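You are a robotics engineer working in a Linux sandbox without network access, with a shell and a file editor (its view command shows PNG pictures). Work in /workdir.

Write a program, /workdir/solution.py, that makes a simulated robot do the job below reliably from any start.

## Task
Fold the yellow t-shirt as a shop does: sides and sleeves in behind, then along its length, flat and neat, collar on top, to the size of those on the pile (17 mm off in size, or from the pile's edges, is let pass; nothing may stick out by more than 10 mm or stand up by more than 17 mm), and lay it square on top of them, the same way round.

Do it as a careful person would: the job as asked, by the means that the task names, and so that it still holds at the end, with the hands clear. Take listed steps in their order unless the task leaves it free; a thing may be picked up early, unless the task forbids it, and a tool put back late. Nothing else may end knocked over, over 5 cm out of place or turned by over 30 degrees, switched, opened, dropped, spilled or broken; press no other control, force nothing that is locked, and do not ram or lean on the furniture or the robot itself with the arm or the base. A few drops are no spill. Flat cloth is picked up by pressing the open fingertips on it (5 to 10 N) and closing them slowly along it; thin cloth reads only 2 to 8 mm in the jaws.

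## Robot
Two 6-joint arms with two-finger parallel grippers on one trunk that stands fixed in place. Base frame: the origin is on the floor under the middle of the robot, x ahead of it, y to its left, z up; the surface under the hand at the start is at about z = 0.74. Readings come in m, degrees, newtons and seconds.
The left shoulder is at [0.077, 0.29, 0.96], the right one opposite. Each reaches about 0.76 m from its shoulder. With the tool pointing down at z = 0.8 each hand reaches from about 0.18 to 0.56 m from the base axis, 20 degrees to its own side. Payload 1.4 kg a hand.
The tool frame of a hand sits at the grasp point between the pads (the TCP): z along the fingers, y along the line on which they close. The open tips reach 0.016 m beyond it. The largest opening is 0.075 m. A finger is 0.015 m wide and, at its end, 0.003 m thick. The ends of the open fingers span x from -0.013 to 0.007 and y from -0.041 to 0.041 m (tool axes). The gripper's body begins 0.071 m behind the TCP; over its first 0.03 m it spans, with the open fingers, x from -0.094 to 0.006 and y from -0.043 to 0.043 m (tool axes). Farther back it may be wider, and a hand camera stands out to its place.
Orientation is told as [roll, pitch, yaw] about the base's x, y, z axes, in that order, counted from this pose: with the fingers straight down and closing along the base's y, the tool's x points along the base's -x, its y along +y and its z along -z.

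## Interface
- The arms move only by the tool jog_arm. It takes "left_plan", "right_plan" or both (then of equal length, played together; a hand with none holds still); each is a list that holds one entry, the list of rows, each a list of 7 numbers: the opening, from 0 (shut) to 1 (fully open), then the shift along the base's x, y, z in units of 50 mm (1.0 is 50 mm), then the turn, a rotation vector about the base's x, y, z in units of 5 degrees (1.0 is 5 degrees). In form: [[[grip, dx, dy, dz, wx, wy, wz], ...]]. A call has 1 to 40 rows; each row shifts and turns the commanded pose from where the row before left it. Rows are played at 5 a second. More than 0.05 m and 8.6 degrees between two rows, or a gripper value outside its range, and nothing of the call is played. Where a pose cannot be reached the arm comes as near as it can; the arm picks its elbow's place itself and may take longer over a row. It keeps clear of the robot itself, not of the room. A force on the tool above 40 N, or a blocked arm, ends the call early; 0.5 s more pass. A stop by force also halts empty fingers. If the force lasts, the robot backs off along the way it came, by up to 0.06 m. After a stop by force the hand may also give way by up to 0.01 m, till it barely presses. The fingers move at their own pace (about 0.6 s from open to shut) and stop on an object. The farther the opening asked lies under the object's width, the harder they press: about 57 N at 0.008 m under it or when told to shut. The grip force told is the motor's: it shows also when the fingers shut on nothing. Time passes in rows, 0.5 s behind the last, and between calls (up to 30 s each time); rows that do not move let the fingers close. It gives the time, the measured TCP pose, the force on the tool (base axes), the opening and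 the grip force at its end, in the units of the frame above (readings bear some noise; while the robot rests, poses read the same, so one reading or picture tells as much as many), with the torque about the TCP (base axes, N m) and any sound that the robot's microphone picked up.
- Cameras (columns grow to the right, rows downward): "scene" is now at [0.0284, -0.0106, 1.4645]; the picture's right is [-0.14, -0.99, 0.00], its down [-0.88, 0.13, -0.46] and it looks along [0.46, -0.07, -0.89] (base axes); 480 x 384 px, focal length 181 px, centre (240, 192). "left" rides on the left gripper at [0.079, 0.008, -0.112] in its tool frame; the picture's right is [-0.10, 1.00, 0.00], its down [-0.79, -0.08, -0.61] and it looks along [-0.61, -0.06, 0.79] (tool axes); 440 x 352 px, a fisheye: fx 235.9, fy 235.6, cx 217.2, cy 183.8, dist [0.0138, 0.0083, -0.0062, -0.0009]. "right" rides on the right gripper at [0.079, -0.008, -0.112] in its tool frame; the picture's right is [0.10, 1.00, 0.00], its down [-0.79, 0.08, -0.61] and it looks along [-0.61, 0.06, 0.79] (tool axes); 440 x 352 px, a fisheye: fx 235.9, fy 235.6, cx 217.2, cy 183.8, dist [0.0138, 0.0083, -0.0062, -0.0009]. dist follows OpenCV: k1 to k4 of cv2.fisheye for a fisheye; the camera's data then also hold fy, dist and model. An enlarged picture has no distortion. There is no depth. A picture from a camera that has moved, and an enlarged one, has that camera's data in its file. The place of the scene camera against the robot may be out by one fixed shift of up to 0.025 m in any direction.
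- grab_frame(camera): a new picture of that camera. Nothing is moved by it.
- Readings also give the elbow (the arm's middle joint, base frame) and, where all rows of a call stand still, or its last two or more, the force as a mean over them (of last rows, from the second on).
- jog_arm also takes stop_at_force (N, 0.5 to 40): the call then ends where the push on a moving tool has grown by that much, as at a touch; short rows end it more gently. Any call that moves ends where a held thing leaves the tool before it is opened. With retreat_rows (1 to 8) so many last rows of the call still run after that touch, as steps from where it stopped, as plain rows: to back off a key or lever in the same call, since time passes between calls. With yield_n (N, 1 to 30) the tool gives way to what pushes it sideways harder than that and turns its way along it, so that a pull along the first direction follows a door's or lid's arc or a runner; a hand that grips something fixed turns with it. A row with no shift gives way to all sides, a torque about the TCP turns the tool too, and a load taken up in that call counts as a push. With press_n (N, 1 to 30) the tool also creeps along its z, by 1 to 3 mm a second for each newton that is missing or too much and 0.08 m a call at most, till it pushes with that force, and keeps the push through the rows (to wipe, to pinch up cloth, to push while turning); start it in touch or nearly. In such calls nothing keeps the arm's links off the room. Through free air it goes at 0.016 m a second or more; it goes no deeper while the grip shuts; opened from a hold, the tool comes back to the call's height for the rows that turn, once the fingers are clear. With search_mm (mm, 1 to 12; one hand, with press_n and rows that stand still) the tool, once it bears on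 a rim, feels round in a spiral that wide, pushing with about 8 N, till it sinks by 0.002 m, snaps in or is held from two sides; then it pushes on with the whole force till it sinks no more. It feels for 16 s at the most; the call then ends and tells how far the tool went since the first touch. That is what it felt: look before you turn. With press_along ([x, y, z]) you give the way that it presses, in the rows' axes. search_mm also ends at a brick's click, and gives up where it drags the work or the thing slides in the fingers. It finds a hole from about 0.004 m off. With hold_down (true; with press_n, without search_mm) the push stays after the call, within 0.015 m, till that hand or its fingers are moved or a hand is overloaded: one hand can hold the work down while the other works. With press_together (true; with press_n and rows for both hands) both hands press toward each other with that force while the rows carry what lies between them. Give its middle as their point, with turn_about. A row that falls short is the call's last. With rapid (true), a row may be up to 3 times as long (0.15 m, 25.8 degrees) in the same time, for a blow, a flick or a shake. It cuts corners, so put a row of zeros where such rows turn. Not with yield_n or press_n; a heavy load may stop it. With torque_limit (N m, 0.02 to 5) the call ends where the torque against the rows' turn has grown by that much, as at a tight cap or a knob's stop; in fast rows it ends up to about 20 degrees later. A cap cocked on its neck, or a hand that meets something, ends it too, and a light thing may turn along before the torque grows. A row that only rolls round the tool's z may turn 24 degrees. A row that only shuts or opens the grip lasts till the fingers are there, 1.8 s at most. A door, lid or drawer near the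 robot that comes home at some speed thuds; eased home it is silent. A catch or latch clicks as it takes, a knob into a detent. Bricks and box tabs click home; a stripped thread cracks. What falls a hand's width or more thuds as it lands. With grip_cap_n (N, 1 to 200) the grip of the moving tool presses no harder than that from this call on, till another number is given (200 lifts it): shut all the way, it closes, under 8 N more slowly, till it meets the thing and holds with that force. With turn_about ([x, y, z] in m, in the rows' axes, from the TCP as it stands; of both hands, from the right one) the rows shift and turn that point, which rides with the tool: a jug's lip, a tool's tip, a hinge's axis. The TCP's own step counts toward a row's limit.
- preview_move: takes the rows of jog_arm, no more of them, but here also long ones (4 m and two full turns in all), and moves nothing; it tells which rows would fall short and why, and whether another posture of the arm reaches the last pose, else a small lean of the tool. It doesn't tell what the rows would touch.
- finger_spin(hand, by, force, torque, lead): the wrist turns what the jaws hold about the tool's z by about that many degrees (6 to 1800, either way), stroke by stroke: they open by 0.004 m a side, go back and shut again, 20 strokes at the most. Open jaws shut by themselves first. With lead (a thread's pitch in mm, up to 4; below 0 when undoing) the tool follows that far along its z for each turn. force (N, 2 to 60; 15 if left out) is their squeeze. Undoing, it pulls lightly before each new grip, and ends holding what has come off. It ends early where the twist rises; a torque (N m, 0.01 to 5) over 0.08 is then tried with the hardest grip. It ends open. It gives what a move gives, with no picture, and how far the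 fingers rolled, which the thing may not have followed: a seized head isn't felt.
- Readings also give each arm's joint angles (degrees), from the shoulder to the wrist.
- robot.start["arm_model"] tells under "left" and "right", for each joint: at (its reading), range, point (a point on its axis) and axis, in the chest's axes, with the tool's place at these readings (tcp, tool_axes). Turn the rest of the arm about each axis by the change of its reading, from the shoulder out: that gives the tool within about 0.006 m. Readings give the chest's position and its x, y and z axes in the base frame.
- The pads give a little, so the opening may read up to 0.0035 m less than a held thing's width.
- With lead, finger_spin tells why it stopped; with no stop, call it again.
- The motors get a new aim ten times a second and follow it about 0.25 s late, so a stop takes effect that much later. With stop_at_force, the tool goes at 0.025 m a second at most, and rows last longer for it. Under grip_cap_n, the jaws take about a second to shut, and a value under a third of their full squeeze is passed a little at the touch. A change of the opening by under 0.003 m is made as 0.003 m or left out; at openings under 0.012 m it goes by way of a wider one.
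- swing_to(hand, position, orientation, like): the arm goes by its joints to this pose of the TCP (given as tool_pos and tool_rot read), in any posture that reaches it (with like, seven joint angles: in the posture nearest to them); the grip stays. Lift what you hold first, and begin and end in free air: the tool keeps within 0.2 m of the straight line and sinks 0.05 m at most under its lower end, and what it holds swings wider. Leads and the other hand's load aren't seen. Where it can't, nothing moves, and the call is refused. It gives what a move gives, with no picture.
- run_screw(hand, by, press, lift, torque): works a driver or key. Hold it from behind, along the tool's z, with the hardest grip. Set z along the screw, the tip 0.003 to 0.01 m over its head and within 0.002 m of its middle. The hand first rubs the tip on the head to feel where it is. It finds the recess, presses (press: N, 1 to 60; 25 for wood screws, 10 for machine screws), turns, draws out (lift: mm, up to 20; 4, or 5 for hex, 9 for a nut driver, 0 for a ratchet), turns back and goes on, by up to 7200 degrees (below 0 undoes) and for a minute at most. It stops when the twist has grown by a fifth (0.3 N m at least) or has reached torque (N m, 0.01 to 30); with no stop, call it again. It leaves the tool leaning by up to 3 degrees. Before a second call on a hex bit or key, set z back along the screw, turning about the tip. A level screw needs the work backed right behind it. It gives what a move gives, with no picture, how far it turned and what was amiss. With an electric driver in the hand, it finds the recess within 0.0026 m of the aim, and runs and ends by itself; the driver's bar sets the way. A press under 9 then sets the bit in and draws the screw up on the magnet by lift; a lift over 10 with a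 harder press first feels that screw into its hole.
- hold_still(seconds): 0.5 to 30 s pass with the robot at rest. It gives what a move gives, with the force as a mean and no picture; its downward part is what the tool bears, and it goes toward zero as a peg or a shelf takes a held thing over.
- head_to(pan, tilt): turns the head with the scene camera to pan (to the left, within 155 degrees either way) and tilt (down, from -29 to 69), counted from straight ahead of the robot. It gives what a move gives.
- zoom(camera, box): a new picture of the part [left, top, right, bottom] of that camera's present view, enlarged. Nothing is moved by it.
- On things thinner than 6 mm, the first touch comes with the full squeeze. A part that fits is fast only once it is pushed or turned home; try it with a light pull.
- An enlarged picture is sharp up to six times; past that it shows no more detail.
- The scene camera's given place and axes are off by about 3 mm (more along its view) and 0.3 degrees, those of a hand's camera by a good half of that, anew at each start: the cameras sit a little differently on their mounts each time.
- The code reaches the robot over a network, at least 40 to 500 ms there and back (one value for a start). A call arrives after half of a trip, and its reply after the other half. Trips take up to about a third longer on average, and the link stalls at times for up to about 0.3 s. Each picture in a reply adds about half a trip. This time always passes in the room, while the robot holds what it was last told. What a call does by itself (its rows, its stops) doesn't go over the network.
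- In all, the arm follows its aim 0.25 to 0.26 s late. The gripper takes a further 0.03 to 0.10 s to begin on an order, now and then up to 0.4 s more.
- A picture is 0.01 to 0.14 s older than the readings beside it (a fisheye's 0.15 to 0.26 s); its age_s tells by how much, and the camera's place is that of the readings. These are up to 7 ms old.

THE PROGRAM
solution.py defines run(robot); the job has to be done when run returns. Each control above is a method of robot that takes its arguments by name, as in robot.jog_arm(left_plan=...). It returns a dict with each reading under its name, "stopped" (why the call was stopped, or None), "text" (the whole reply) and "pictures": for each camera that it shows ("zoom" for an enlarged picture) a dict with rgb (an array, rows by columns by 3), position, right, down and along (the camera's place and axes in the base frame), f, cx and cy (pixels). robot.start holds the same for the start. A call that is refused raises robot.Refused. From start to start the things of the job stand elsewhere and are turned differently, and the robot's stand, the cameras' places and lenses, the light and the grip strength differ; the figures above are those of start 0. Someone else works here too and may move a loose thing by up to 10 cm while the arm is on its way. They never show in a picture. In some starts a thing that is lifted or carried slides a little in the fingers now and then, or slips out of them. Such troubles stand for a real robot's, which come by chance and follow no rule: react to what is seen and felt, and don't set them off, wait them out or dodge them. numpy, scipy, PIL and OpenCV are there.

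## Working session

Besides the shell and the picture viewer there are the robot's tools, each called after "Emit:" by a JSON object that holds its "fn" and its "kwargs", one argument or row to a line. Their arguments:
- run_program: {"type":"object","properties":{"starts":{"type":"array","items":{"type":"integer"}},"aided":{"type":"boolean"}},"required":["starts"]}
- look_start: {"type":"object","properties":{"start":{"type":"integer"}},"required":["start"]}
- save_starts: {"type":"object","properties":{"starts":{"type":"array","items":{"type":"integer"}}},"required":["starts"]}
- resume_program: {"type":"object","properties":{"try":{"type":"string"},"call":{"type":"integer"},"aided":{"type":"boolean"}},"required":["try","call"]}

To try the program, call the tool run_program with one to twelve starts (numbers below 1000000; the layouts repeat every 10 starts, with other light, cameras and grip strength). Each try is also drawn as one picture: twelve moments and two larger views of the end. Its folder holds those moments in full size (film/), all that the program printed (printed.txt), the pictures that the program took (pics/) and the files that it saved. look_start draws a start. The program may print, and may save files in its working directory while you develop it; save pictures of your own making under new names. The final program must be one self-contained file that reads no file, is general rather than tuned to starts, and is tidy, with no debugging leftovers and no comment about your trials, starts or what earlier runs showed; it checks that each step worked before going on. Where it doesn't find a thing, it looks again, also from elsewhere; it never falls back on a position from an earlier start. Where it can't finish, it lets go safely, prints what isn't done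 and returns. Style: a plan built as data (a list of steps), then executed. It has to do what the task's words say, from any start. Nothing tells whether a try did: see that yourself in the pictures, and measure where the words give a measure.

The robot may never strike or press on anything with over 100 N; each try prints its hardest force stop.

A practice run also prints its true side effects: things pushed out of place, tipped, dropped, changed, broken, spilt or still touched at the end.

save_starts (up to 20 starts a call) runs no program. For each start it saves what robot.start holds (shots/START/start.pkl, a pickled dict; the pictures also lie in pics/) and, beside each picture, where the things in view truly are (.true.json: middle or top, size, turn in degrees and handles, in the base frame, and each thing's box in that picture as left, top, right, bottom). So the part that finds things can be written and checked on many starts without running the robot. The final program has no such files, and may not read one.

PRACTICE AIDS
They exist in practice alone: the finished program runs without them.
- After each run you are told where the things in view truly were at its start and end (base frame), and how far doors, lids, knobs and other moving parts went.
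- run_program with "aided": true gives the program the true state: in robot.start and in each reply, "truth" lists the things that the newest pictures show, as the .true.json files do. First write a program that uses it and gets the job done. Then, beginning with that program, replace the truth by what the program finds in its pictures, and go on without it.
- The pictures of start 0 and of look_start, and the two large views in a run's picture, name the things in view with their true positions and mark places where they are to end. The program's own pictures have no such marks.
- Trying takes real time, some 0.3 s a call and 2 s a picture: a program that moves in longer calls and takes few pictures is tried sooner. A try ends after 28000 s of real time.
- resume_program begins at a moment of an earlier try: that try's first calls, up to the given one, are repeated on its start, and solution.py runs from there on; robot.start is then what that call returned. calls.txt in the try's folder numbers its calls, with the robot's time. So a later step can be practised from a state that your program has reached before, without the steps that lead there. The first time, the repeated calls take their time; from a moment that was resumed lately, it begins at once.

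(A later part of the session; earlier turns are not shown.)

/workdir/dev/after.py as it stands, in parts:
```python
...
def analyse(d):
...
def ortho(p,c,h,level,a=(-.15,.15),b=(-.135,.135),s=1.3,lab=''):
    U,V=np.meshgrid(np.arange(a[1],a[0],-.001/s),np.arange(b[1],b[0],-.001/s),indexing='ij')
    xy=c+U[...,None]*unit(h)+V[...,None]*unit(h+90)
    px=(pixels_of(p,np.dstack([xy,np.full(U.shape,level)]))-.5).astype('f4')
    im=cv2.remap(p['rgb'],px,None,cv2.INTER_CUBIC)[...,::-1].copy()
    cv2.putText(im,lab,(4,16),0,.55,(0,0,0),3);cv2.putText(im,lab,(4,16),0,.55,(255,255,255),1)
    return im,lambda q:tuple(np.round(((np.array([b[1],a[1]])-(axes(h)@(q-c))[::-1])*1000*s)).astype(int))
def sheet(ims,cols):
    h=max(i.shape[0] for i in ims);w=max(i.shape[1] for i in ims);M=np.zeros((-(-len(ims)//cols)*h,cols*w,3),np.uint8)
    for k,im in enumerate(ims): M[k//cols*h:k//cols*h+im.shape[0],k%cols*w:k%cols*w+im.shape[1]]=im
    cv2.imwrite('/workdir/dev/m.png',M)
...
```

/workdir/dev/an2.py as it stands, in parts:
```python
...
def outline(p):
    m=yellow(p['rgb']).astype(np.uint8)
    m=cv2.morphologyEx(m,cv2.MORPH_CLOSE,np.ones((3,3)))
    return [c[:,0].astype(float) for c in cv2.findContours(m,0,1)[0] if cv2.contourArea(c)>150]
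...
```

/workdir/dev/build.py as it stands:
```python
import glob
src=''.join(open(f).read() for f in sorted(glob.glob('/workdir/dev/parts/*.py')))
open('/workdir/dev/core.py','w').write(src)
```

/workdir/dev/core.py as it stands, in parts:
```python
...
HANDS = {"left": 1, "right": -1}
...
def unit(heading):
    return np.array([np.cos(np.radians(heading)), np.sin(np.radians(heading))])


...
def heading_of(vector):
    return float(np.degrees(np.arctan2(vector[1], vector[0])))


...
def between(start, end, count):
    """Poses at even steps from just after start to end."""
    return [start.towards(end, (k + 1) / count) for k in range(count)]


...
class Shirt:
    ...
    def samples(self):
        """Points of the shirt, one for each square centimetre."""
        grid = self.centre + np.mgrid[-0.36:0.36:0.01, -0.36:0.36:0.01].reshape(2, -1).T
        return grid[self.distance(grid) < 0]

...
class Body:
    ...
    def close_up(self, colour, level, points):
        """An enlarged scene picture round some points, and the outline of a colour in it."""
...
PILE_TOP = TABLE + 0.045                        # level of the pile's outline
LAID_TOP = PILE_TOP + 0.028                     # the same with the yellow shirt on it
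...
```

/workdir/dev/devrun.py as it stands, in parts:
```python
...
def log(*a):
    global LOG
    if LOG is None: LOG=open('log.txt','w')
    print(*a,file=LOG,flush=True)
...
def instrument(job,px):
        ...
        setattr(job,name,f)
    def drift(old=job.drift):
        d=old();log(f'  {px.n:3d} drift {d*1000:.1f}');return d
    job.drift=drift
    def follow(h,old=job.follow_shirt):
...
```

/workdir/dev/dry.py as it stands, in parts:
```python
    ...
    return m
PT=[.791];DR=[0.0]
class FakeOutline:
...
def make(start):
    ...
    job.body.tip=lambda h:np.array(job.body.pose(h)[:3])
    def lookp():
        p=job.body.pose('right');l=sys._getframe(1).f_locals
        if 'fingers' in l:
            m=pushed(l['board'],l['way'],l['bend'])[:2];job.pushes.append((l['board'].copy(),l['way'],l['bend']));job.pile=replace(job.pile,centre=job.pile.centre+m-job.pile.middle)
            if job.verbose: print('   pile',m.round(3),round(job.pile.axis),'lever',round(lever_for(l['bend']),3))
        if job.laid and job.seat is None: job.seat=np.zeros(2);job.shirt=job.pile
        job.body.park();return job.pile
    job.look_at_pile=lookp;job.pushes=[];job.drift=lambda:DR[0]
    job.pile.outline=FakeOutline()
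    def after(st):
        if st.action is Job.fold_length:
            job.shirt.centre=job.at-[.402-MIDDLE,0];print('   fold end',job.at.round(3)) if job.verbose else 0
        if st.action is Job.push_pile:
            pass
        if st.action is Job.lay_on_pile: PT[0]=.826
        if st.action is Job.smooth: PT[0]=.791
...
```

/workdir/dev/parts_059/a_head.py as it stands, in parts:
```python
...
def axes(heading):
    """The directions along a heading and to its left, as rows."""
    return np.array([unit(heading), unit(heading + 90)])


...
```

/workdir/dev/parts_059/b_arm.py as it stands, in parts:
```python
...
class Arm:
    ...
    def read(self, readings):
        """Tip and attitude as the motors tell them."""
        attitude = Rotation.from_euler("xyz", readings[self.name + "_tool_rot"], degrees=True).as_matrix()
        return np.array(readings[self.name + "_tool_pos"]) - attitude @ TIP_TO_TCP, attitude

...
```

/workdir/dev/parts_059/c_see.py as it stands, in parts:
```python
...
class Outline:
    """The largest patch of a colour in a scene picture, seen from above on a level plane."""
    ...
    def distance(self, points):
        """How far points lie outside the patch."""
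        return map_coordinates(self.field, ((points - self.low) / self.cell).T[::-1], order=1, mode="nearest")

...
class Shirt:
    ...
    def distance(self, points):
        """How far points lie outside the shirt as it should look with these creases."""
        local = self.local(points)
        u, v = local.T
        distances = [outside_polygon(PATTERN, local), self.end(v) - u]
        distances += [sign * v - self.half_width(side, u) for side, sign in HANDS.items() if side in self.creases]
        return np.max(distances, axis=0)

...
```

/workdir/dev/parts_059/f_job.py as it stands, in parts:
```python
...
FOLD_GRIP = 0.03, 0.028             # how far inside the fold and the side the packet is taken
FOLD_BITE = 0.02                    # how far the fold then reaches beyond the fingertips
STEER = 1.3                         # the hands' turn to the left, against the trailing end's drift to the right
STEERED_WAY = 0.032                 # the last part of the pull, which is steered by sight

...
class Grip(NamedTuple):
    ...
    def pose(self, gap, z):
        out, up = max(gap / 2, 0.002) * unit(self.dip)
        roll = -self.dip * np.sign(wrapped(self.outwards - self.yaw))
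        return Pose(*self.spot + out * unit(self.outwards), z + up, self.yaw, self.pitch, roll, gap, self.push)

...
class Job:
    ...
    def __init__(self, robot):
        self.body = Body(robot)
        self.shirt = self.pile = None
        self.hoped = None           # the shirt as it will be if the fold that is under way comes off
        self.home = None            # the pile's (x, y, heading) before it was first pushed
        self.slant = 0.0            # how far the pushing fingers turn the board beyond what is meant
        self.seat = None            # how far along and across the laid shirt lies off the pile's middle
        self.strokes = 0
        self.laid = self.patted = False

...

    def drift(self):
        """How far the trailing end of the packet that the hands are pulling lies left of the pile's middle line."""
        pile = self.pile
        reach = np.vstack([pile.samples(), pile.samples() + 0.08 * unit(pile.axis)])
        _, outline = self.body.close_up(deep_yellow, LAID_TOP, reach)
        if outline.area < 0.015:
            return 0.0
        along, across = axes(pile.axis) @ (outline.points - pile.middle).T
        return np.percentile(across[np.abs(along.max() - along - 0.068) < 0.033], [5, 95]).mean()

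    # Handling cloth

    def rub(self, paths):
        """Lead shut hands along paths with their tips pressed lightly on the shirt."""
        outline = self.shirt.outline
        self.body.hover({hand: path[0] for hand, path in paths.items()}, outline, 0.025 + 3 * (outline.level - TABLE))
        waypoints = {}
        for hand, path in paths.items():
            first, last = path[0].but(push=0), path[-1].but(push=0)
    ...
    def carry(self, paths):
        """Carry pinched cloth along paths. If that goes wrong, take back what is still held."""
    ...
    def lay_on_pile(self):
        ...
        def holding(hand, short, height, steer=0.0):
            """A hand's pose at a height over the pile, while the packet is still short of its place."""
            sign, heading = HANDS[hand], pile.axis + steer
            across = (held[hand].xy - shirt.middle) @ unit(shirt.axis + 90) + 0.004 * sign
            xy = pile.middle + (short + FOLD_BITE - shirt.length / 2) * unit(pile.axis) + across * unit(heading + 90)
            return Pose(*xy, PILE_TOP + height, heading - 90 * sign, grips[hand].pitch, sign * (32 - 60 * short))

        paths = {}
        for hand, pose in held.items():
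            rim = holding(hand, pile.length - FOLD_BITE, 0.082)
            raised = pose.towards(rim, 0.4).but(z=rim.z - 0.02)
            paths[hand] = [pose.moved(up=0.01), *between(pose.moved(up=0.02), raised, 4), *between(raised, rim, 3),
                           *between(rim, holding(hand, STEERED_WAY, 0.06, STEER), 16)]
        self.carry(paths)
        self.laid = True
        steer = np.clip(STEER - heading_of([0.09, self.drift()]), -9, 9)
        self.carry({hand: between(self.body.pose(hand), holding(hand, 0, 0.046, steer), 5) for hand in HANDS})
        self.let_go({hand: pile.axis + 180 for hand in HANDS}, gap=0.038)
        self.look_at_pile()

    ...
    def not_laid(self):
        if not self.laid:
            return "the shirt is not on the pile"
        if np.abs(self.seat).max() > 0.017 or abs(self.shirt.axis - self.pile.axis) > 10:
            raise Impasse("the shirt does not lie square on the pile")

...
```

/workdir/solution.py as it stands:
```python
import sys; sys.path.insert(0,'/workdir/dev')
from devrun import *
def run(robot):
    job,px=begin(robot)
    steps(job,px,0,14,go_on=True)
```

```bash
cd /workdir; cat > dev/creep.py <<'E'
import sys;sys.path.insert(0,'/workdir/dev')
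from after import *
R=[];ims=[]
for d in sorted(sum((glob.glob(a) for a in sys.argv[1:]),[])):
    t=open(d+'/log.txt').read()
    g=lambda l,k:np.array(eval(re.search(k+r'=(\[\[.*?\]\]|\[.*?\])',l)[1]),float)
    T=re.findall(r'TRUE (.*)',t);true=g(T[-2],'blue')[0]-g(T[0],'blue')[0];end=g(re.findall(r'TRUTH 12 (.*)',t)[0],'blue')[0]-g(T[0],'blue')[0]
    r=analyse(d);pile=r['pile'];pic=r['pics']['drift']
    now=Outline(pic,green,pile.middle-.2,pile.middle+.2,PILE_TOP,.001)
    out=[]
    a,b=axes(pile.axis)@(now.points-pile.middle).T
    a0,b0=axes(pile.axis)@(pile.outline.points-pile.middle).T
    for lo,hi in((-.06,-.02),(-.07,.07),(-.04,-.01)):
        s=(b>lo)&(b<hi);s0=(b0>lo)&(b0<hi)
        out.append((np.percentile(a0[s0],10)-np.percentile(a[s],5))*1e3 if s.sum()>20 else np.nan)
    s=np.abs(b)<.07
    out.append(np.percentile(pile.outline.distance(now.points[s]),95)*1e3)
    out.append(np.percentile(pile.outline.distance(now.points),93)*1e3)
    R.append([true,*out,end,now.area*1e4]);print(d[5:8],d[-4:],np.round(R[-1],1).tolist())
    im,f=ortho(pic,pile.middle,pile.axis,PILE_TOP,a=(-.16,-.02),b=(-.11,.11),s=1.0,lab=f'{d[-4:]} {true:.0f} {out[3]:.0f}')
    for q in now.points[::6]: cv2.circle(im,f(q),1,(255,0,255),-1)
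    ims.append(im)
R=np.array(R);print((R[:,1:7]-R[:,:1]).mean(0).round(1).tolist(),(R[:,1:7]-R[:,:1]).std(0).round(1).tolist(),R[:,0].mean(),R[:,0].std());sheet(ims,6)
E
python dev/creep.py 'runs/055*' 'runs/056*' 'runs/057*' 'runs/059*'
```

```text
055 1180 [6.0, 5.7, 6.4, 5.9, 6.3, 6.1, 6.0, 41.7]
055 1181 [3.0, 3.3, 3.4, 3.5, 3.0, 3.0, 3.0, 34.4]
055 1182 [2.0, 2.7, 2.7, 2.7, 2.8, 2.5, 2.0, 33.8]
055 1183 [10.0, 10.2, 10.4, 10.2, 10.2, 9.9, 10.0, 66.0]
055 1184 [3.0, 2.3, 2.5, 2.7, 2.6, 2.5, 3.0, 24.1]
055 1185 [8.0, 9.5, 9.7, 9.5, 9.8, 9.5, 8.0, 53.3]
055 1186 [7.0, 8.5, 8.5, 8.5, 8.2, 8.0, 7.0, 34.8]
055 1187 [6.0, 6.8, 6.6, 6.6, 6.5, 6.2, 6.0, 36.9]
055 1188 [9.0, 11.1, 10.9, 10.9, 10.7, 10.5, 10.0, 34.0]
055 1189 [9.0, 9.3, 9.3, 9.2, 9.1, 9.0, 9.0, 42.5]
055 1191 [0.0, -0.2, -0.5, -0.4, 0.3, -0.1, 0.0, 25.3]
055 1196 [0.0, -0.4, -0.3, -0.5, -0.1, -0.1, 0.0, 22.7]
056 1200 [10.0, 9.0, 10.2, 8.7, 10.6, 10.1, 10.0, 33.9]
056 1201 [7.0, 7.2, 7.1, 7.2, 7.8, 7.1, 6.0, 51.1]
056 1202 [6.0, 7.1, 6.5, 6.6, 6.7, 6.4, 6.0, 32.7]
056 1203 [11.0, 14.2, 15.1, 14.6, 14.6, 14.6, 11.0, 63.9]
056 1204 [11.0, 10.6, 11.0, 10.7, 11.2, 10.8, 11.0, 41.3]
056 1205 [0.0, -0.5, -0.1, -0.4, -0.1, -0.1, 0.0, 26.8]
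056 1206 [6.0, 6.2, 6.5, 6.2, 6.7, 6.5, 6.0, 36.3]
056 1207 [4.0, 3.3, 3.3, 3.4, 3.2, 3.0, 4.0, 25.8]
056 1208 [0.0, -0.5, -0.2, -0.6, -0.2, -0.5, 0.0, 27.6]
056 1209 [10.0, 12.5, 13.0, 12.8, 13.3, 12.7, 10.0, 66.8]
056 1211 [8.0, 8.4, 9.4, 8.4, 10.0, 10.0, 8.0, 67.7]
056 1219 [2.0, 0.7, 0.9, 0.6, 0.7, 0.8, 2.0, 47.7]
057 1220 [6.0, 6.7, 6.6, 6.6, 6.5, 6.3, 6.0, 41.1]
057 1221 [0.0, 0.3, 1.0, 0.8, 0.4, 0.4, 0.0, 38.3]
057 1222 [0.0, -0.1, -0.2, -0.2, 0.1, -0.1, 0.0, 31.0]
057 1223 [9.0, 9.2, 10.1, 9.6, 10.0, 10.0, 9.0, 48.5]
057 1224 [1.0, -0.7, 0.1, -0.6, 0.4, 0.4, 1.0, 46.2]
057 1225 [7.0, 10.0, 10.0, 10.2, 10.0, 9.6, 7.0, 48.5]
057 1226 [4.0, 4.0, 3.5, 3.6, 3.9, 3.6, 4.0, 28.3]
057 1227 [8.0, 8.7, 9.0, 8.9, 9.0, 8.9, 8.0, 45.0]
057 1228 [13.0, 16.7, 16.8, 16.9, 16.5, 16.4, 13.0, 54.2]
057 1229 [12.0, 15.2, 15.4, 15.1, 15.0, 14.8, 12.0, 65.8]
057 1231 [10.0, 9.0, 9.8, 9.3, 10.1, 9.6, 10.0, 49.0]
057 1236 [0.0, -0.1, -0.4, -0.1, 0.2, -0.0, 0.0, 26.2]
059 1240 [6.0, 7.4, 7.4, 7.4, 7.3, 7.0, 6.0, 34.3]
059 1241 [3.0, 3.6, 3.9, 3.6, 3.9, 3.9, 3.0, 50.3]
059 1242 [8.0, 10.9, 10.9, 10.8, 11.0, 10.8, 8.0, 40.6]
059 1243 [13.0, 17.0, 17.5, 17.2, 17.2, 17.0, 13.0, 71.8]
059 1244 [6.0, 7.0, 7.7, 7.2, 8.1, 7.8, 6.0, 56.1]
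059 1245 [9.0, 10.8, 11.1, 11.3, 10.5, 10.5, 9.0, 48.0]
059 1246 [2.0, 2.1, 1.8, 2.0, 2.0, 1.6, 2.0, 23.2]
059 1247 [4.0, 2.5, 2.9, 3.0, 3.0, 2.7, 4.0, 52.2]
059 1248 [10.0, 12.3, 12.3, 12.0, 12.1, 12.1, 10.0, 38.1]
059 1249 [11.0, 15.0, 15.2, 15.2, 15.7, 15.1, 11.0, 82.8]
059 1252 [5.0, 4.8, 4.9, 4.8, 4.7, 4.5, 5.0, 29.6]
059 1258 [4.0, 5.2, 5.2, 5.4, 5.2, 5.0, 4.0, 31.1]
[0.7, 1.0, 0.8, 1.0, 0.8, 0.0] [1.4, 1.4, 1.5, 1.4, 1.4, 0.2] 6.020833333333333 3.8540540524088254
```

View /workdir/dev/m.png

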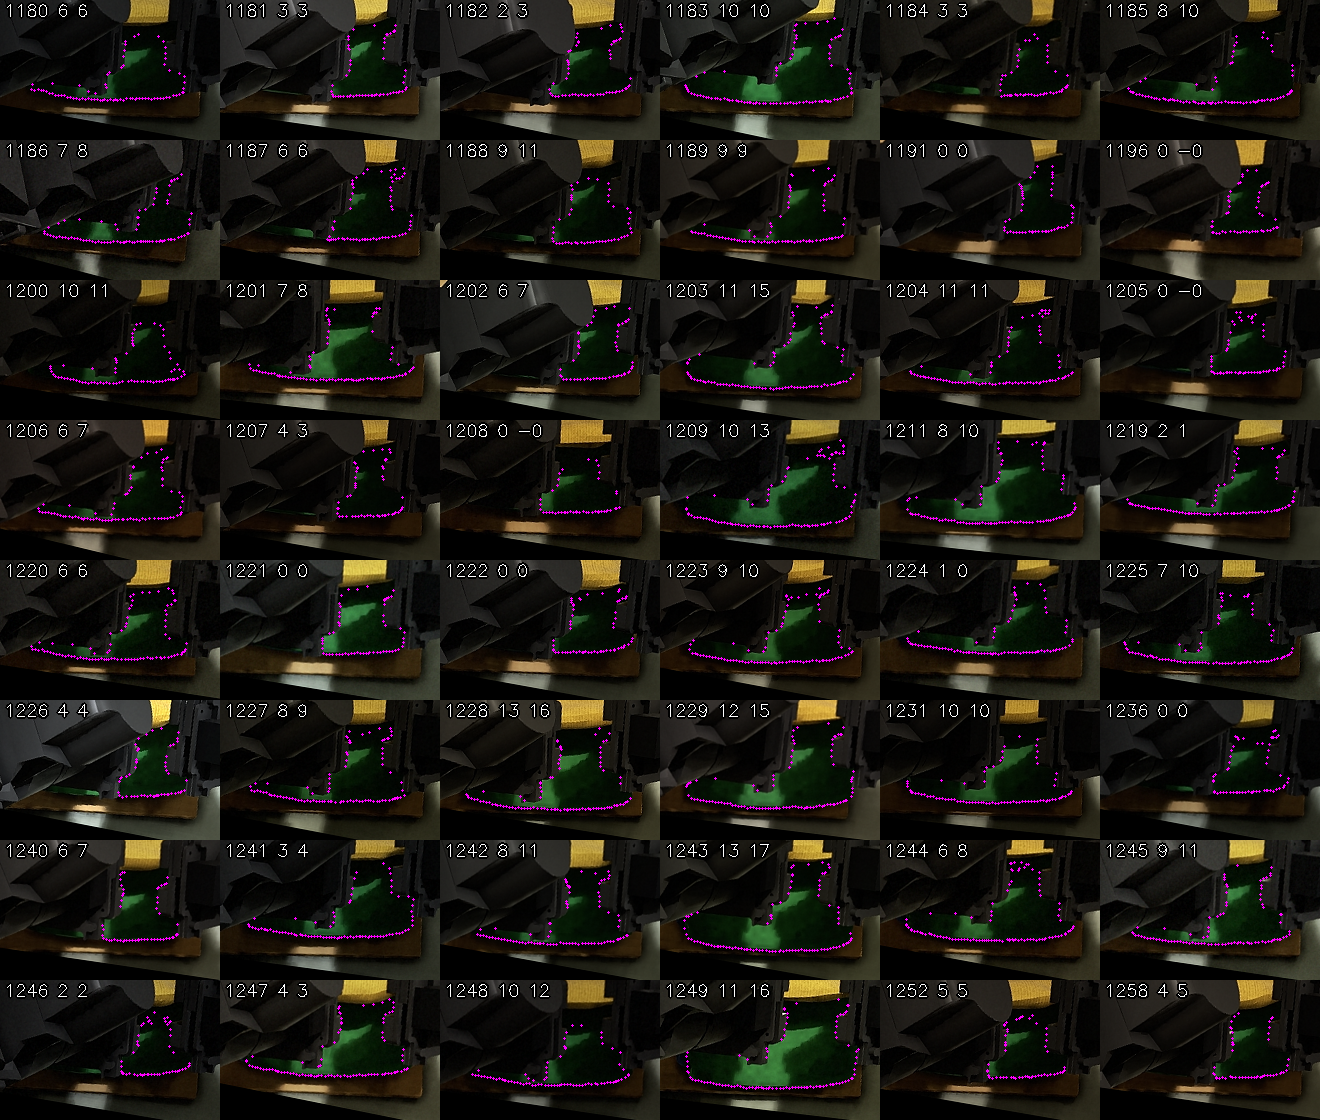

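```bash
cd /workdir; cat > dev/creep2.py <<'E'
import sys;sys.path.insert(0,'/workdir/dev')
from after import *
R=[]
for d in sorted(sum((glob.glob(a) for a in sys.argv[1:]),[])):
    t=open(d+'/log.txt').read()
    if 'TRUTH 12' not in t: continue
    g=lambda l,k:np.array(eval(re.search(k+r'=(\[\[.*?\]\]|\[.*?\])',l)[1]),float)
    T=re.findall(r'TRUE (.*)',t);l=re.findall(r'TRUTH 12 (.*)',t)[0]
    box=g(l,'box');near=np.sort(box[:,0])[:2].mean()-3;far=g(l,r' neck')[0]+13;c=(near+far)/2
    r=analyse(d);pile=r['pile'];pic=r['pics']['drift'];s=r['shirt']
    now=Outline(pic,green,pile.middle-.2,pile.middle+.2,PILE_TOP,.001)
    creep=np.percentile(pile.outline.distance(now.points),93)*1e3
    Y=Outline(pic,deep_yellow,pile.middle-.25,pile.middle+.25,LAID_TOP,.001)
    a,b=axes(pile.axis)@(Y.points-pile.middle).T
    m=np.abs(b+.02)<.02
    R.append([c,near+111,far-111,creep,a.max()*1e3-s.length*500,a[m].min()*1e3+s.length*500,s.length*1e3,Y.area*1e4]);print(d[5:8],d[-4:],np.round(R[-1],1).tolist())
R=np.array(R);np.set_printoptions(precision=2);print(R.mean(0),R.std(0),sep='\n')
for cols in([3],[4],[3,4],[3,5],[3,4,5],[3,4,6]):
    A=np.c_[R[:,cols]-R[:,cols].mean(0),np.ones(len(R))];x=np.linalg.lstsq(A,R[:,0],rcond=None)[0];e=R[:,0]-A@x;print(cols,x,e.std().round(1),e.min().round(1),e.max().round(1))
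e=R[:,0]-R[:,3];print(e.mean(),e.std(),e.min(),e.max())
E
python dev/creep2.py 'runs/055*' 'runs/056*' 'runs/057*' 'runs/059*'
```

```text
055 1180 [4.8, 5.5, 4.0, 6.1, 12.7, 54.7, 218.6, 200.3]
055 1181 [-1.2, 0.5, -3.0, 3.0, 11.5, 55.3, 219.2, 225.1]
055 1182 [-6.8, -5.5, -8.0, 2.5, 5.6, 52.6, 219.5, 224.6]
055 1183 [11.8, 11.5, 12.0, 9.9, 18.0, 57.0, 217.2, 180.6]
055 1184 [-1.8, -1.5, -2.0, 2.5, 7.9, 56.0, 220.1, 198.1]
055 1185 [7.2, 6.5, 8.0, 9.5, 8.8, 59.7, 220.1, 190.9]
055 1186 [8.2, 11.5, 5.0, 8.0, 3.7, 132.2, 222.7, 176.8]
055 1187 [0.5, 1.0, 0.0, 6.2, 16.1, 56.7, 221.1, 207.0]
055 1188 [10.0, 10.0, 10.0, 10.5, 15.0, 55.6, 222.8, 217.7]
055 1189 [7.0, 6.0, 8.0, 9.0, 12.8, 56.6, 221.5, 209.3]
055 1191 [-2.2, 2.5, -7.0, -0.1, 21.2, 59.8, 216.5, 220.4]
055 1196 [-0.8, 7.5, -9.0, -0.1, 15.2, 55.5, 223.0, 232.9]
056 1200 [7.5, 5.0, 10.0, 10.1, 11.3, 58.4, 222.1, 190.3]
056 1201 [5.0, 4.0, 6.0, 7.1, 12.1, 57.8, 224.0, 208.2]
056 1202 [3.2, 2.5, 4.0, 6.4, 9.1, 58.6, 224.7, 219.3]
056 1203 [14.0, 12.0, 16.0, 14.6, 0.4, 58.0, 225.4, 169.8]
056 1204 [13.2, 10.5, 16.0, 10.8, 11.8, 60.4, 227.8, 191.6]
056 1205 [-9.0, -15.0, -3.0, -0.1, 0.3, 59.0, 231.0, 183.8]
056 1206 [5.5, 5.0, 6.0, 6.5, 12.5, 55.0, 221.0, 212.3]
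056 1207 [-1.0, -2.0, 0.0, 3.0, 9.6, 93.0, 220.5, 195.3]
056 1208 [-3.2, -8.5, 2.0, -0.5, 13.2, 58.3, 226.1, 197.6]
056 1209 [12.5, 11.0, 14.0, 12.7, 4.3, 84.3, 228.6, 171.6]
056 1211 [5.5, 6.0, 5.0, 10.0, 13.5, 64.0, 224.3, 183.9]
056 1219 [2.5, 0.0, 5.0, 0.8, 6.1, 57.3, 227.1, 171.2]
057 1220 [-0.5, 1.0, -2.0, 6.3, 4.1, 54.9, 223.6, 196.8]
057 1221 [4.0, 7.0, 1.0, 0.4, 19.6, 56.7, 225.4, 225.0]
057 1222 [-3.0, -4.0, -2.0, -0.1, 19.4, 54.2, 227.0, 211.3]
057 1223 [9.2, 8.5, 10.0, 10.0, 13.5, 58.4, 225.1, 193.3]
057 1224 [-5.2, -5.5, -5.0, 0.4, 11.7, 102.5, 220.4, 157.2]
057 1225 [7.0, 7.0, 7.0, 9.6, 9.5, 56.0, 215.7, 185.3]
057 1226 [-1.2, -1.5, -1.0, 3.6, 21.6, 50.5, 212.9, 214.0]
057 1227 [9.5, 8.0, 11.0, 8.9, 17.0, 57.9, 224.7, 212.0]
057 1228 [10.2, 8.5, 12.0, 16.4, 7.4, 54.0, 226.9, 222.7]
057 1229 [15.5, 14.0, 17.0, 14.8, 15.0, 57.7, 224.9, 182.6]
057 1231 [8.5, 8.0, 9.0, 9.6, 14.8, 57.0, 222.4, 192.1]
057 1236 [-7.5, -7.0, -8.0, -0.0, 6.2, 106.4, 224.6, 194.9]
059 1240 [4.0, 5.0, 3.0, 7.0, 15.6, 50.6, 219.5, 222.2]
059 1241 [3.8, 4.5, 3.0, 3.9, 15.3, 58.3, 217.9, 178.5]
059 1242 [7.0, 6.0, 8.0, 10.8, 0.1, 54.5, 227.9, 206.2]
059 1243 [18.0, 16.0, 20.0, 17.0, 9.5, 58.3, 222.9, 174.4]
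059 1244 [4.2, 4.5, 4.0, 7.8, 7.2, 63.5, 222.6, 176.2]
059 1245 [10.5, 11.0, 10.0, 10.5, 10.2, 54.8, 218.0, 213.7]
059 1246 [-3.8, -4.5, -3.0, 1.6, 12.7, 93.2, 215.3, 187.7]
059 1247 [1.2, 1.5, 1.0, 2.7, 18.8, 53.6, 215.3, 211.1]
059 1248 [1.8, 2.5, 1.0, 12.1, 11.0, 56.2, 223.9, 197.1]
059 1249 [18.8, 18.5, 19.0, 15.1, 10.5, 61.4, 223.4, 181.0]
059 1252 [4.2, 1.5, 7.0, 4.5, 4.4, 54.9, 222.2, 210.8]
059 1258 [1.8, 1.5, 2.0, 5.0, 13.5, 51.5, 218.3, 218.1]
[  4.39   4.12   4.65   6.8   11.28  62.34 222.21 198.81]
[ 6.48  6.55  7.14  4.86  5.27 16.15  3.89 18.01]
[3] [1.18 4.39] 3.0 -8.9 7.2
[4] [-0.04  4.39] 6.5 -13.9 14.3
[3, 4] [1.23 0.2  4.39] 2.8 -9.0 6.5
[3, 5] [ 1.18 -0.01  4.39] 3.0 -8.9 7.1
[3, 4, 5] [1.24 0.21 0.01 4.39] 2.8 -9.0 6.7
[3, 4, 6] [1.22 0.24 0.14 4.39] 2.8 -9.2 6.0
-2.410091536992695 3.140696547138015 -10.310425758361816 3.617680549621582
```

```bash
cd /workdir; python - <<'E'
import re
p='dev/parts/f_job.py';s=open(p).read()
old=s[s.index('    def drift(self):'):s.index('    # Handling cloth')]
new='''    def look_at_pull(self):
        """See how far the pulled packet has dragged the top shirt, and return how far left its own end trails."""
        pile = self.pile
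        reach = np.vstack([pile.samples(), pile.samples() + 0.08 * unit(pile.axis)])
        picture, packet = self.body.close_up(deep_yellow, LAID_TOP, reach)
        top = Outline(picture, green, pile.middle - 0.2, pile.middle + 0.2, PILE_TOP, 0.001)
        if top.area > 0.001:
            self.creep = np.clip(np.percentile(pile.outline.distance(top.points), 93), 0, 0.022)
        if packet.area < 0.015:
            return 0.0
        along, across = axes(pile.axis) @ (packet.points - pile.middle).T
        return np.percentile(across[np.abs(along.max() - along - 0.068) < 0.033], [5, 95]).mean()

'''
s=s.replace(old,new)
s=s.replace("FOLD_BITE = 0.02                    #","FOLD_BITE = 0.025                   #")
s=s.replace("STEERED_WAY = 0.032 ","STEERED_WAY = 0.027 ")
s=s.replace("rim = holding(hand, pile.length - FOLD_BITE, 0.082)","rim = holding(hand, pile.length - FOLD_BITE, 0.082)")
s=s.replace('''        self.seat = None            # how far along and across the laid shirt lies off the pile's middle
''','''        self.seat = None            # how far along and across the laid shirt lies off the pile's middle
        self.creep = 0.0            # how far the pile's top shirt has been dragged towards the robot
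''')
s=s.replace('''        steer = np.clip(STEER - heading_of([0.09, self.drift()]), -9, 9)
        self.carry({hand: between(self.body.pose(hand), holding(hand, 0, 0.046, steer), 5) for hand in HANDS})
''','''        steer = np.clip(STEER - heading_of([0.09, self.look_at_pull()]), -9, 9)
        self.carry({hand: between(self.body.pose(hand), holding(hand, -self.creep, 0.046, steer), 5) for hand in HANDS})
''')
s=s.replace("if np.abs(self.seat).max() > 0.017 or","if np.abs(self.seat + [self.creep, 0]).max() > 0.017 or")
open(p,'w').write(s)
p='dev/devrun.py';s=open(p).read()
s=s.replace('''    def drift(old=job.drift):
        d=old();log(f'  {px.n:3d} drift {d*1000:.1f}');return d
    job.drift=drift''','''    def drift(old=job.look_at_pull):
        d=old();log(f'  {px.n:3d} drift {d*1000:.1f} creep {job.creep*1000:.1f}');return d
    job.look_at_pull=drift''')
open(p,'w').write(s)
p='dev/dry.py';s=open(p).read()
s=s.replace("job.drift=lambda:DR[0]","job.look_at_pull=lambda:DR[0];job.creep=DR[1]").replace("DR=[0.0]","DR=[0.0,0.007]")
open(p,'w').write(s)
E
python dev/dry.py 'range(10)' | tail -16;  python dev/dry.py 'range(10)' 'DR[1]=.022' | grep -a 'onto the pile'; awk 'length>120' dev/core.py; diff dev/core.py dev/final_059.py
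```

```text
9 pushes [(0.21, -0.8), (0.21, -0.7)] end [-2. -1. -1.] gap 44 None
9 pushes [(-0.21, -0.8), (-0.21, -0.8)] end [ 0.  0. -0.] gap 7 None
turn the shirt across the table : lJ4=12#0 rplate=27#5 llean=-30#0 rlean=-24#1
smooth the shirt : rpile=33#1 llean=-17#4 rlean=-25#4
fold the near side in : 
draw the shirt nearer : 
fold the far side in : llean=-4#1
turn the collar towards the robot : lJ6=10#0 rtable=30#0 rlean=-39#0
fold the shoulders over to the hem : lplate=24#0 ltable=18#0 rplate=24#0 rpile=13#3 rtable=22#0 llean=-21#1 rlean=-19#4
make room for the pile : ltable=25#0 rpile=16#1 rtable=16#0 hands=30#4 llean=-19#0 rlean=-26#0
push the pile in front of the shirt : rpile=10#9 rJ4=12#1 rlean=-11#6
line the shirt up with the pile : ltable=23#8 rtable=14#4 llean=-19#8 rlean=-27#4
pull the shirt onto the pile : lplate=15#2 lpile=20#0 rplate=33#1 rpile=15#5 rtable=35#5 hands=34#6 rlean=-7#5
pat the shirt flat : 
push the pile back into its place : rpile=23#5 rJ6=6#9 rJ4=12#1 rlean=-11#7
time 243.49999999999991
pull the shirt onto the pile : lplate=9#2 lpile=20#0 rplate=26#1 rpile=15#5 rtable=35#5 hands=34#6 rlean=-7#5
714c714
< FOLD_BITE = 0.025                   # how far the fold then reaches beyond the fingertips
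---
> FOLD_BITE = 0.02                    # how far the fold then reaches beyond the fingertips
716c716
< STEERED_WAY = 0.027                 # the last part of the pull, which is steered by sight
---
> STEERED_WAY = 0.032                 # the last part of the pull, which is steered by sight
751d750
<         self.creep = 0.0            # how far the pile's top shirt has been dragged towards the robot
788,789c787,788
<     def look_at_pull(self):
<         """See how far the pulled packet has dragged the top shirt, and return how far left its own end trails."""
---
>     def drift(self):
>         """How far the trailing end of the packet that the hands are pulling lies left of the pile's middle line."""
792,796c791,792
<         picture, packet = self.body.close_up(deep_yellow, LAID_TOP, reach)
<         top = Outline(picture, green, pile.middle - 0.2, pile.middle + 0.2, PILE_TOP, 0.001)
<         if top.area > 0.001:
<             self.creep = np.clip(np.percentile(pile.outline.distance(top.points), 93), 0, 0.022)
<         if packet.area < 0.015:
---
>         _, outline = self.body.close_up(deep_yellow, LAID_TOP, reach)
>         if outline.area < 0.015:
798c794
<         along, across = axes(pile.axis) @ (packet.points - pile.middle).T
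---
>         along, across = axes(pile.axis) @ (outline.points - pile.middle).T
1050,1051c1046,1047
<         steer = np.clip(STEER - heading_of([0.09, self.look_at_pull()]), -9, 9)
<         self.carry({hand: between(self.body.pose(hand), holding(hand, -self.creep, 0.046, steer), 5) for hand in HANDS})
---
>         steer = np.clip(STEER - heading_of([0.09, self.drift()]), -9, 9)
>         self.carry({hand: between(self.body.pose(hand), holding(hand, 0, 0.046, steer), 5) for hand in HANDS})
1106c1102
<         if np.abs(self.seat + [self.creep, 0]).max() > 0.017 or abs(self.shirt.axis - self.pile.axis) > 10:
---
>         if np.abs(self.seat).max() > 0.017 or abs(self.shirt.axis - self.pile.axis) > 10:
```

```bash
cd /workdir; python dev/dry.py '[2]' 'DR[1]=.017' | grep -a -A9 '^pull the shirt onto the pile [0-9]'; python dev/build.py; cp dev/core.py solution.py; cp dev/core.py dev/final_060.py; rm -rf dev/parts_060; cp -r dev/parts dev/parts_060; python -c "import solution"; python -m pyflakes solution.py 2>&1 | head
```

```text
pull the shirt onto the pile 172
     hover        n= 18 rlean=-6@14
     pinch        n= 17 lpile=20@12 rpile=16@12 hands=35@6 rlean=-5@14
     carry        n= 24 lpile=31@0 rpile=25@0 rlean=-6@0
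     carry        n=  5 lplate=16@4
     let_go       n=  8 lplate=11@4
     park         n= 19 
pat the shirt flat 194
     hover        n= 18 
     pat          n= 31 
python3.13: No module named pyflakes
```

Emit:
{"fn": "run_program", "kwargs": {
  "starts": [1260,1261,1262,1263,1264,1265,1266,1267,1268,1269,1273,1279]
}}

```text
start 1260: the program ran to its end; ended at 238 s after 130 calls; force stops 0; side effects: none; picture: runs/060_start1260/film.png
truly, at the start (base frame, m): yellow t-shirt middle [0.549, -0.022, 0.742], its own corners (two of the hem, then the upper outer ends) [[0.32, -0.191, 0.742], [0.316, 0.142, 0.742], [0.661, 0.232, 0.743], [0.667, -0.273, 0.743]], the middle of its top edge [0.752, -0.019, 0.742], 100% lying open; folded green t-shirt middle [0.484, -0.418, 0.78], turned -74.0 degrees; folded blue t-shirt middle [0.493, -0.406, 0.759], turned -76.0 degrees; linen board middle [0.488, -0.412, 0.744], turned -75.0 degrees
truly, at the end (base frame, m): yellow t-shirt middle [0.475, -0.43, 0.802], its own corners (two of the hem, then the upper outer ends) [[0.558, -0.39, 0.801], [0.56, -0.418, 0.8], [0.508, -0.409, 0.806], [0.516, -0.439, 0.799]], the middle of its top edge [0.577, -0.396, 0.793], 27% lying open; folded green t-shirt middle [0.48, -0.425, 0.78], turned -72.0 degrees; folded blue t-shirt middle [0.491, -0.415, 0.759], turned -74.0 degrees; linen board middle [0.483, -0.412, 0.744], turned -73.0 degrees
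The shirt lies folded on the pile.

start 1261: the program ran to its end; ended at 318 s after 151 calls; force stops 0; side effects: none; picture: runs/060_start1261/film.png
truly, at the start (base frame, m): yellow t-shirt middle [0.525, 0.045, 0.742], its own corners (two of the hem, then the upper outer ends) [[0.255, -0.048, 0.742], [0.35, 0.271, 0.742], [0.707, 0.255, 0.743], [0.563, -0.229, 0.743]], the middle of its top edge [0.719, -0.012, 0.742], 100% lying open; folded green t-shirt middle [0.436, -0.368, 0.78], turned -77.0 degrees; folded blue t-shirt middle [0.447, -0.356, 0.759], turned -79.0 degrees; linen board middle [0.44, -0.363, 0.744], turned -78.0 degrees
truly, at the end (base frame, m): yellow t-shirt middle [0.428, -0.38, 0.802], its own corners (two of the hem, then the upper outer ends) [[0.515, -0.349, 0.8], [0.527, -0.377, 0.8], [0.452, -0.34, 0.803], [0.453, -0.375, 0.796]], the middle of its top edge [0.531, -0.358, 0.796], 27% lying open; folded green t-shirt middle [0.437, -0.379, 0.78], turned -79.0 degrees; folded blue t-shirt middle [0.453, -0.365, 0.759], turned -82.0 degrees; linen board middle [0.447, -0.372, 0.744], turned -80.0 degrees
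The shirt lies folded on the pile.

start 1262: the program ran to its end; ended at 274 s after 143 calls; force stops 0; side effects: none; picture: runs/060_start1262/film.png
truly, at the start (base frame, m): yellow t-shirt middle [0.525, 0.061, 0.742], its own corners (two of the hem, then the upper outer ends) [[0.25, -0.014, 0.742], [0.366, 0.298, 0.742], [0.721, 0.257, 0.743], [0.544, -0.216, 0.743]], the middle of its top edge [0.715, -0.01, 0.742], 100% lying open; folded green t-shirt middle [0.503, -0.436, 0.78], turned -70.0 degrees; folded blue t-shirt middle [0.512, -0.427, 0.759], turned -73.0 degrees; linen board middle [0.506, -0.43, 0.744], turned -71.0 degrees
truly, at the end (base frame, m): yellow t-shirt middle [0.49, -0.448, 0.802], its own corners (two of the hem, then the upper outer ends) [[0.57, -0.4, 0.801], [0.576, -0.442, 0.799], [0.514, -0.4, 0.803], [0.5, -0.434, 0.797]], the middle of its top edge [0.591, -0.403, 0.793], 27% lying open; folded green t-shirt middle [0.497, -0.443, 0.78], turned -70.0 degrees; folded blue t-shirt middle [0.514, -0.431, 0.759], turned -73.0 degrees; linen board middle [0.509, -0.434, 0.744], turned -71.0 degrees
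The shirt lies folded on the pile.

start 1263: the program ran to its end; ended at 252 s after 127 calls; force stops 0; side effects: none; picture: runs/060_start1263/film.png
truly, at the start (base frame, m): yellow t-shirt middle [0.497, 0.124, 0.742], its own corners (two of the hem, then the upper outer ends) [[0.274, -0.055, 0.742], [0.257, 0.278, 0.742], [0.599, 0.381, 0.743], [0.625, -0.123, 0.743]], the middle of its top edge [0.7, 0.134, 0.742], 100% lying open; folded green t-shirt middle [0.451, -0.359, 0.78], turned -102.0 degrees; folded blue t-shirt middle [0.46, -0.36, 0.759], turned -105.0 degrees; linen board middle [0.457, -0.355, 0.744], turned -104.0 degrees
truly, at the end (base frame, m): yellow t-shirt middle [0.448, -0.35, 0.802], its own corners (two of the hem, then the upper outer ends) [[0.534, -0.356, 0.801], [0.526, -0.38, 0.8], [0.49, -0.355, 0.806], [0.49, -0.389, 0.799]], the middle of its top edge [0.555, -0.379, 0.792], 27% lying open; folded green t-shirt middle [0.448, -0.35, 0.78], turned -104.0 degrees; folded blue t-shirt middle [0.466, -0.352, 0.759], turned -107.0 degrees; linen board middle [0.464, -0.349, 0.744], turned -105.0 degrees
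The shirt lies folded on the pile.

start 1264: the program ran to its end; ended at 278 s after 129 calls; force stops 0; side effects: none; picture: runs/060_start1264/film.png
truly, at the start (base frame, m): yellow t-shirt middle [0.497, 0.01, 0.742], its own corners (two of the hem, then the upper outer ends) [[0.29, -0.186, 0.742], [0.245, 0.144, 0.742], [0.577, 0.275, 0.743], [0.645, -0.225, 0.743]], the middle of its top edge [0.698, 0.037, 0.742], 100% lying open; folded green t-shirt middle [0.469, -0.4, 0.78], turned -98.0 degrees; folded blue t-shirt middle [0.479, -0.404, 0.759], turned -100.0 degrees; linen board middle [0.475, -0.396, 0.744], turned -99.0 degrees
truly, at the end (base frame, m): yellow t-shirt middle [0.453, -0.383, 0.802], its own corners (two of the hem, then the upper outer ends) [[0.542, -0.39, 0.8], [0.548, -0.416, 0.8], [0.478, -0.366, 0.804], [0.5, -0.398, 0.797]], the middle of its top edge [0.555, -0.41, 0.799], 26% lying open; folded green t-shirt middle [0.466, -0.387, 0.78], turned -100.0 degrees; folded blue t-shirt middle [0.476, -0.39, 0.759], turned -103.0 degrees; linen board middle [0.472, -0.385, 0.744], turned -100.0 degrees
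The shirt lies folded on the pile.

start 1265: the program ran to its end; ended at 262 s after 144 calls; force stops 0; side effects: none; picture: runs/060_start1265/film.png
truly, at the start (base frame, m): yellow t-shirt middle [0.465, 0.05, 0.742], its own corners (two of the hem, then the upper outer ends) [[0.186, -0.008, 0.742], [0.32, 0.296, 0.742], [0.671, 0.235, 0.743], [0.468, -0.227, 0.743]], the middle of its top edge [0.65, -0.031, 0.742], 100% lying open; folded green t-shirt middle [0.433, -0.383, 0.78], turned -89.0 degrees; folded blue t-shirt middle [0.443, -0.379, 0.759], turned -91.0 degrees; linen board middle [0.438, -0.378, 0.744], turned -90.0 degrees
truly, at the end (base frame, m): yellow t-shirt middle [0.414, -0.398, 0.803], its own corners (two of the hem, then the upper outer ends) [[0.507, -0.37, 0.801], [0.502, -0.398, 0.8], [0.457, -0.37, 0.806], [0.42, -0.4, 0.795]], the middle of its top edge [0.522, -0.393, 0.793], 26% lying open; folded green t-shirt middle [0.418, -0.391, 0.78], turned -87.0 degrees; folded blue t-shirt middle [0.439, -0.385, 0.759], turned -90.0 degrees; linen board middle [0.433, -0.38, 0.744], turned -88.0 degrees
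The shirt lies folded on the pile.

start 1266: the program ran to its end; ended at 263 s after 129 calls; force stops 0; side effects: none; picture: runs/060_start1266/film.png
truly, at the start (base frame, m): yellow t-shirt middle [0.473, 0.041, 0.742], its own corners (two of the hem, then the upper outer ends) [[0.267, -0.157, 0.742], [0.22, 0.173, 0.742], [0.551, 0.307, 0.743], [0.622, -0.193, 0.743]], the middle of its top edge [0.674, 0.069, 0.742], 100% lying open; folded green t-shirt middle [0.513, -0.392, 0.78], turned -93.0 degrees; folded blue t-shirt middle [0.523, -0.392, 0.759], turned -96.0 degrees; linen board middle [0.518, -0.388, 0.744], turned -94.0 degrees
truly, at the end (base frame, m): yellow t-shirt middle [0.505, -0.385, 0.803], its own corners (two of the hem, then the upper outer ends) [[0.597, -0.371, 0.8], [0.602, -0.397, 0.799], [0.529, -0.355, 0.805], [0.522, -0.383, 0.795]], the middle of its top edge [0.61, -0.381, 0.796], 27% lying open; folded green t-shirt middle [0.511, -0.386, 0.78], turned -90.0 degrees; folded blue t-shirt middle [0.53, -0.385, 0.759], turned -93.0 degrees; linen board middle [0.527, -0.383, 0.744], turned -92.0 degrees
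The shirt lies folded on the pile.

start 1267: the program ran to its end; ended at 320 s after 159 calls; force stops 0; side effects: none; picture: runs/060_start1267/film.png
truly, at the start (base frame, m): yellow t-shirt middle [0.481, 0.055, 0.742], its own corners (two of the hem, then the upper outer ends) [[0.239, -0.095, 0.742], [0.262, 0.237, 0.742], [0.613, 0.298, 0.743], [0.578, -0.205, 0.743]], the middle of its top edge [0.683, 0.04, 0.742], 100% lying open; folded green t-shirt middle [0.473, -0.44, 0.78], turned -120.0 degrees; folded blue t-shirt middle [0.482, -0.436, 0.759], turned -122.0 degrees; linen board middle [0.48, -0.438, 0.744], turned -121.0 degrees
truly, at the end (base frame, m): yellow t-shirt middle [0.466, -0.417, 0.803], its own corners (two of the hem, then the upper outer ends) [[0.547, -0.452, 0.8], [0.533, -0.466, 0.802], [0.513, -0.397, 0.804], [0.483, -0.427, 0.796]], the middle of its top edge [0.56, -0.47, 0.792], 26% lying open; folded green t-shirt middle [0.472, -0.422, 0.78], turned -117.0 degrees; folded blue t-shirt middle [0.481, -0.419, 0.759], turned -120.0 degrees; linen board middle [0.479, -0.421, 0.744], turned -118.0 degrees
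The shirt lies folded on the pile.

start 1268: the program ran to its end; ended at 278 s after 143 calls; force stops 0; side effects: none; picture: runs/060_start1268/film.png
truly, at the start (base frame, m): yellow t-shirt middle [0.513, 0.041, 0.742], its own corners (two of the hem, then the upper outer ends) [[0.239, -0.039, 0.742], [0.35, 0.275, 0.742], [0.705, 0.24, 0.743], [0.537, -0.235, 0.743]], the middle of its top edge [0.704, -0.027, 0.742], 100% lying open; folded green t-shirt middle [0.412, -0.434, 0.78], turned -89.0 degrees; folded blue t-shirt middle [0.422, -0.43, 0.759], turned -92.0 degrees; linen board middle [0.417, -0.429, 0.744], turned -91.0 degrees
truly, at the end (base frame, m): yellow t-shirt middle [0.398, -0.44, 0.802], its own corners (two of the hem, then the upper outer ends) [[0.495, -0.415, 0.8], [0.49, -0.457, 0.801], [0.45, -0.42, 0.803], [0.409, -0.449, 0.795]], the middle of its top edge [0.503, -0.428, 0.802], 26% lying open; folded green t-shirt middle [0.406, -0.438, 0.78], turned -91.0 degrees; folded blue t-shirt middle [0.424, -0.436, 0.759], turned -93.0 degrees; linen board middle [0.42, -0.434, 0.744], turned -92.0 degrees
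The shirt lies folded on the pile.

start 1269: the program ran to its end; ended at 323 s after 162 calls; force stops 0; side effects: none; picture: runs/060_start1269/film.png
truly, at the start (base frame, m): yellow t-shirt middle [0.549, 0.052, 0.742], its own corners (two of the hem, then the upper outer ends) [[0.401, -0.193, 0.742], [0.27, 0.113, 0.742], [0.555, 0.329, 0.743], [0.753, -0.135, 0.743]], the middle of its top edge [0.735, 0.131, 0.742], 100% lying open; folded green t-shirt middle [0.514, -0.449, 0.78], turned -63.0 degrees; folded blue t-shirt middle [0.52, -0.445, 0.759], turned -65.0 degrees; linen board middle [0.516, -0.442, 0.744], turned -64.0 degrees
truly, at the end (base frame, m): yellow t-shirt middle [0.517, -0.455, 0.802], its own corners (two of the hem, then the upper outer ends) [[0.587, -0.42, 0.8], [0.607, -0.448, 0.799], [0.53, -0.477, 0.8], [0.548, -0.397, 0.8]], the middle of its top edge [0.621, -0.411, 0.792], 28% lying open; folded green t-shirt middle [0.518, -0.452, 0.78], turned -66.0 degrees; folded blue t-shirt middle [0.53, -0.443, 0.759], turned -69.0 degrees; linen board middle [0.526, -0.444, 0.744], turned -67.0 degrees
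The shirt lies folded on the pile.

start 1273: the program ran to its end; ended at 283 s after 161 calls; force stops 0; side effects: shirt board was pushed out of place; picture: runs/060_start1273/film.png
truly, at the start (base frame, m): yellow t-shirt middle [0.497, 0.124, 0.742], its own corners (two of the hem, then the upper outer ends) [[0.274, -0.055, 0.742], [0.257, 0.278, 0.742], [0.599, 0.381, 0.743], [0.625, -0.123, 0.743]], the middle of its top edge [0.7, 0.134, 0.742], 100% lying open; folded green t-shirt middle [0.451, -0.359, 0.78], turned -102.0 degrees; folded blue t-shirt middle [0.46, -0.36, 0.759], turned -105.0 degrees; linen board middle [0.457, -0.355, 0.744], turned -104.0 degrees
truly, at the end (base frame, m): yellow t-shirt middle [0.428, -0.206, 0.803], its own corners (two of the hem, then the upper outer ends) [[0.5, -0.146, 0.801], [0.518, -0.186, 0.8], [0.449, -0.168, 0.806], [0.404, -0.183, 0.799]], the middle of its top edge [0.528, -0.161, 0.792], 28% lying open; folded green t-shirt middle [0.432, -0.205, 0.78], turned -65.0 degrees; folded blue t-shirt middle [0.447, -0.196, 0.759], turned -68.0 degrees; linen board middle [0.443, -0.195, 0.744], turned -67.0 degrees
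While trying to push the pile back into its place: something has been moved.
While trying to push the pile back into its place: something has been moved.
While trying to push the pile back into its place: something has been moved.
While trying to push the pile back into its place: something has been moved.
While trying to push the pile back into its place: something has been moved.
Giving up: the pile does not stand where it should. Not done: push the pile back into its place.

start 1279: the program ran to its end; ended at 272 s after 144 calls; force stops 0; side effects: none; picture: runs/060_start1279/film.png
truly, at the start (base frame, m): yellow t-shirt middle [0.549, 0.052, 0.742], its own corners (two of the hem, then the upper outer ends) [[0.401, -0.193, 0.742], [0.27, 0.113, 0.742], [0.555, 0.329, 0.743], [0.753, -0.135, 0.743]], the middle of its top edge [0.735, 0.132, 0.742], 100% lying open
truly, at the end (base frame, m): yellow t-shirt middle [0.515, -0.46, 0.802], its own corners (two of the hem, then the upper outer ends) [[0.587, -0.415, 0.8], [0.606, -0.454, 0.801], [0.548, -0.437, 0.806], [0.547, -0.422, 0.799]], the middle of its top edge [0.619, -0.425, 0.792], 28% lying open; folded green t-shirt middle [0.519, -0.461, 0.78], turned -65.0 degrees; folded blue t-shirt middle [0.534, -0.45, 0.759], turned -69.0 degrees; linen board middle [0.53, -0.449, 0.744], turned -67.0 degrees
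The shirt lies folded on the pile.
```

```bash
cd /workdir; tail -50 runs/060_start1273/calls.txt | cut -c1-150; ls runs/060_start1273/pics | grep png | tail -30 | tr '\n' ' '
```

```text
112 214.5 s grab_frame
113 214.8 s zoom
114 219.3 s jog_arm
115 219.5 s zoom
116 227.4 s jog_arm
117 231.7 s jog_arm
118 231.9 s grab_frame
119 232.1 s zoom
120 232.6 s grab_frame
121 232.9 s zoom
122 236.4 s jog_arm
123 236.6 s zoom
124 238.1 s jog_arm
125 241.0 s jog_arm
126 241.2 s grab_frame
127 241.4 s zoom
128 242.0 s grab_frame
129 242.4 s zoom
130 246.0 s jog_arm
131 246.2 s zoom
132 247.6 s jog_arm
133 250.6 s jog_arm
134 250.8 s grab_frame
135 251.1 s zoom
136 251.6 s grab_frame
137 251.9 s zoom
138 255.3 s jog_arm
139 255.5 s zoom
140 256.9 s jog_arm
141 259.9 s jog_arm
142 260.0 s grab_frame
143 260.3 s zoom
144 260.8 s grab_frame
145 261.1 s zoom
146 264.6 s jog_arm
147 264.8 s zoom
148 266.2 s jog_arm
149 269.1 s jog_arm
150 269.3 s grab_frame
151 269.6 s zoom
152 270.1 s grab_frame
153 270.4 s zoom
154 274.0 s jog_arm
155 274.2 s zoom
156 275.6 s jog_arm
157 278.5 s jog_arm
158 278.7 s grab_frame
159 279.0 s zoom
160 280.7 s jog_arm
161 282.5 s jog_arm
134_scene.png 135_zoom.png 137_zoom.png 141_scene.png 142_zoom.png 143_scene.png 144_zoom.png 146_zoom.png 149_scene.png 150_zoom.png 151_scene.png 152_zoom.png 154_zoom.png 157_scene.png 158_zoom.png 159_scene.png 160_zoom.png 162_zoom.png 165_scene.png 166_zoom.png 167_scene.png 168_zoom.png 170_zoom.png 173_scene.png 174_zoom.png 175_scene.png 176_zoom.png 178_zoom.png 181_scene.png 182_zoom.png 
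```

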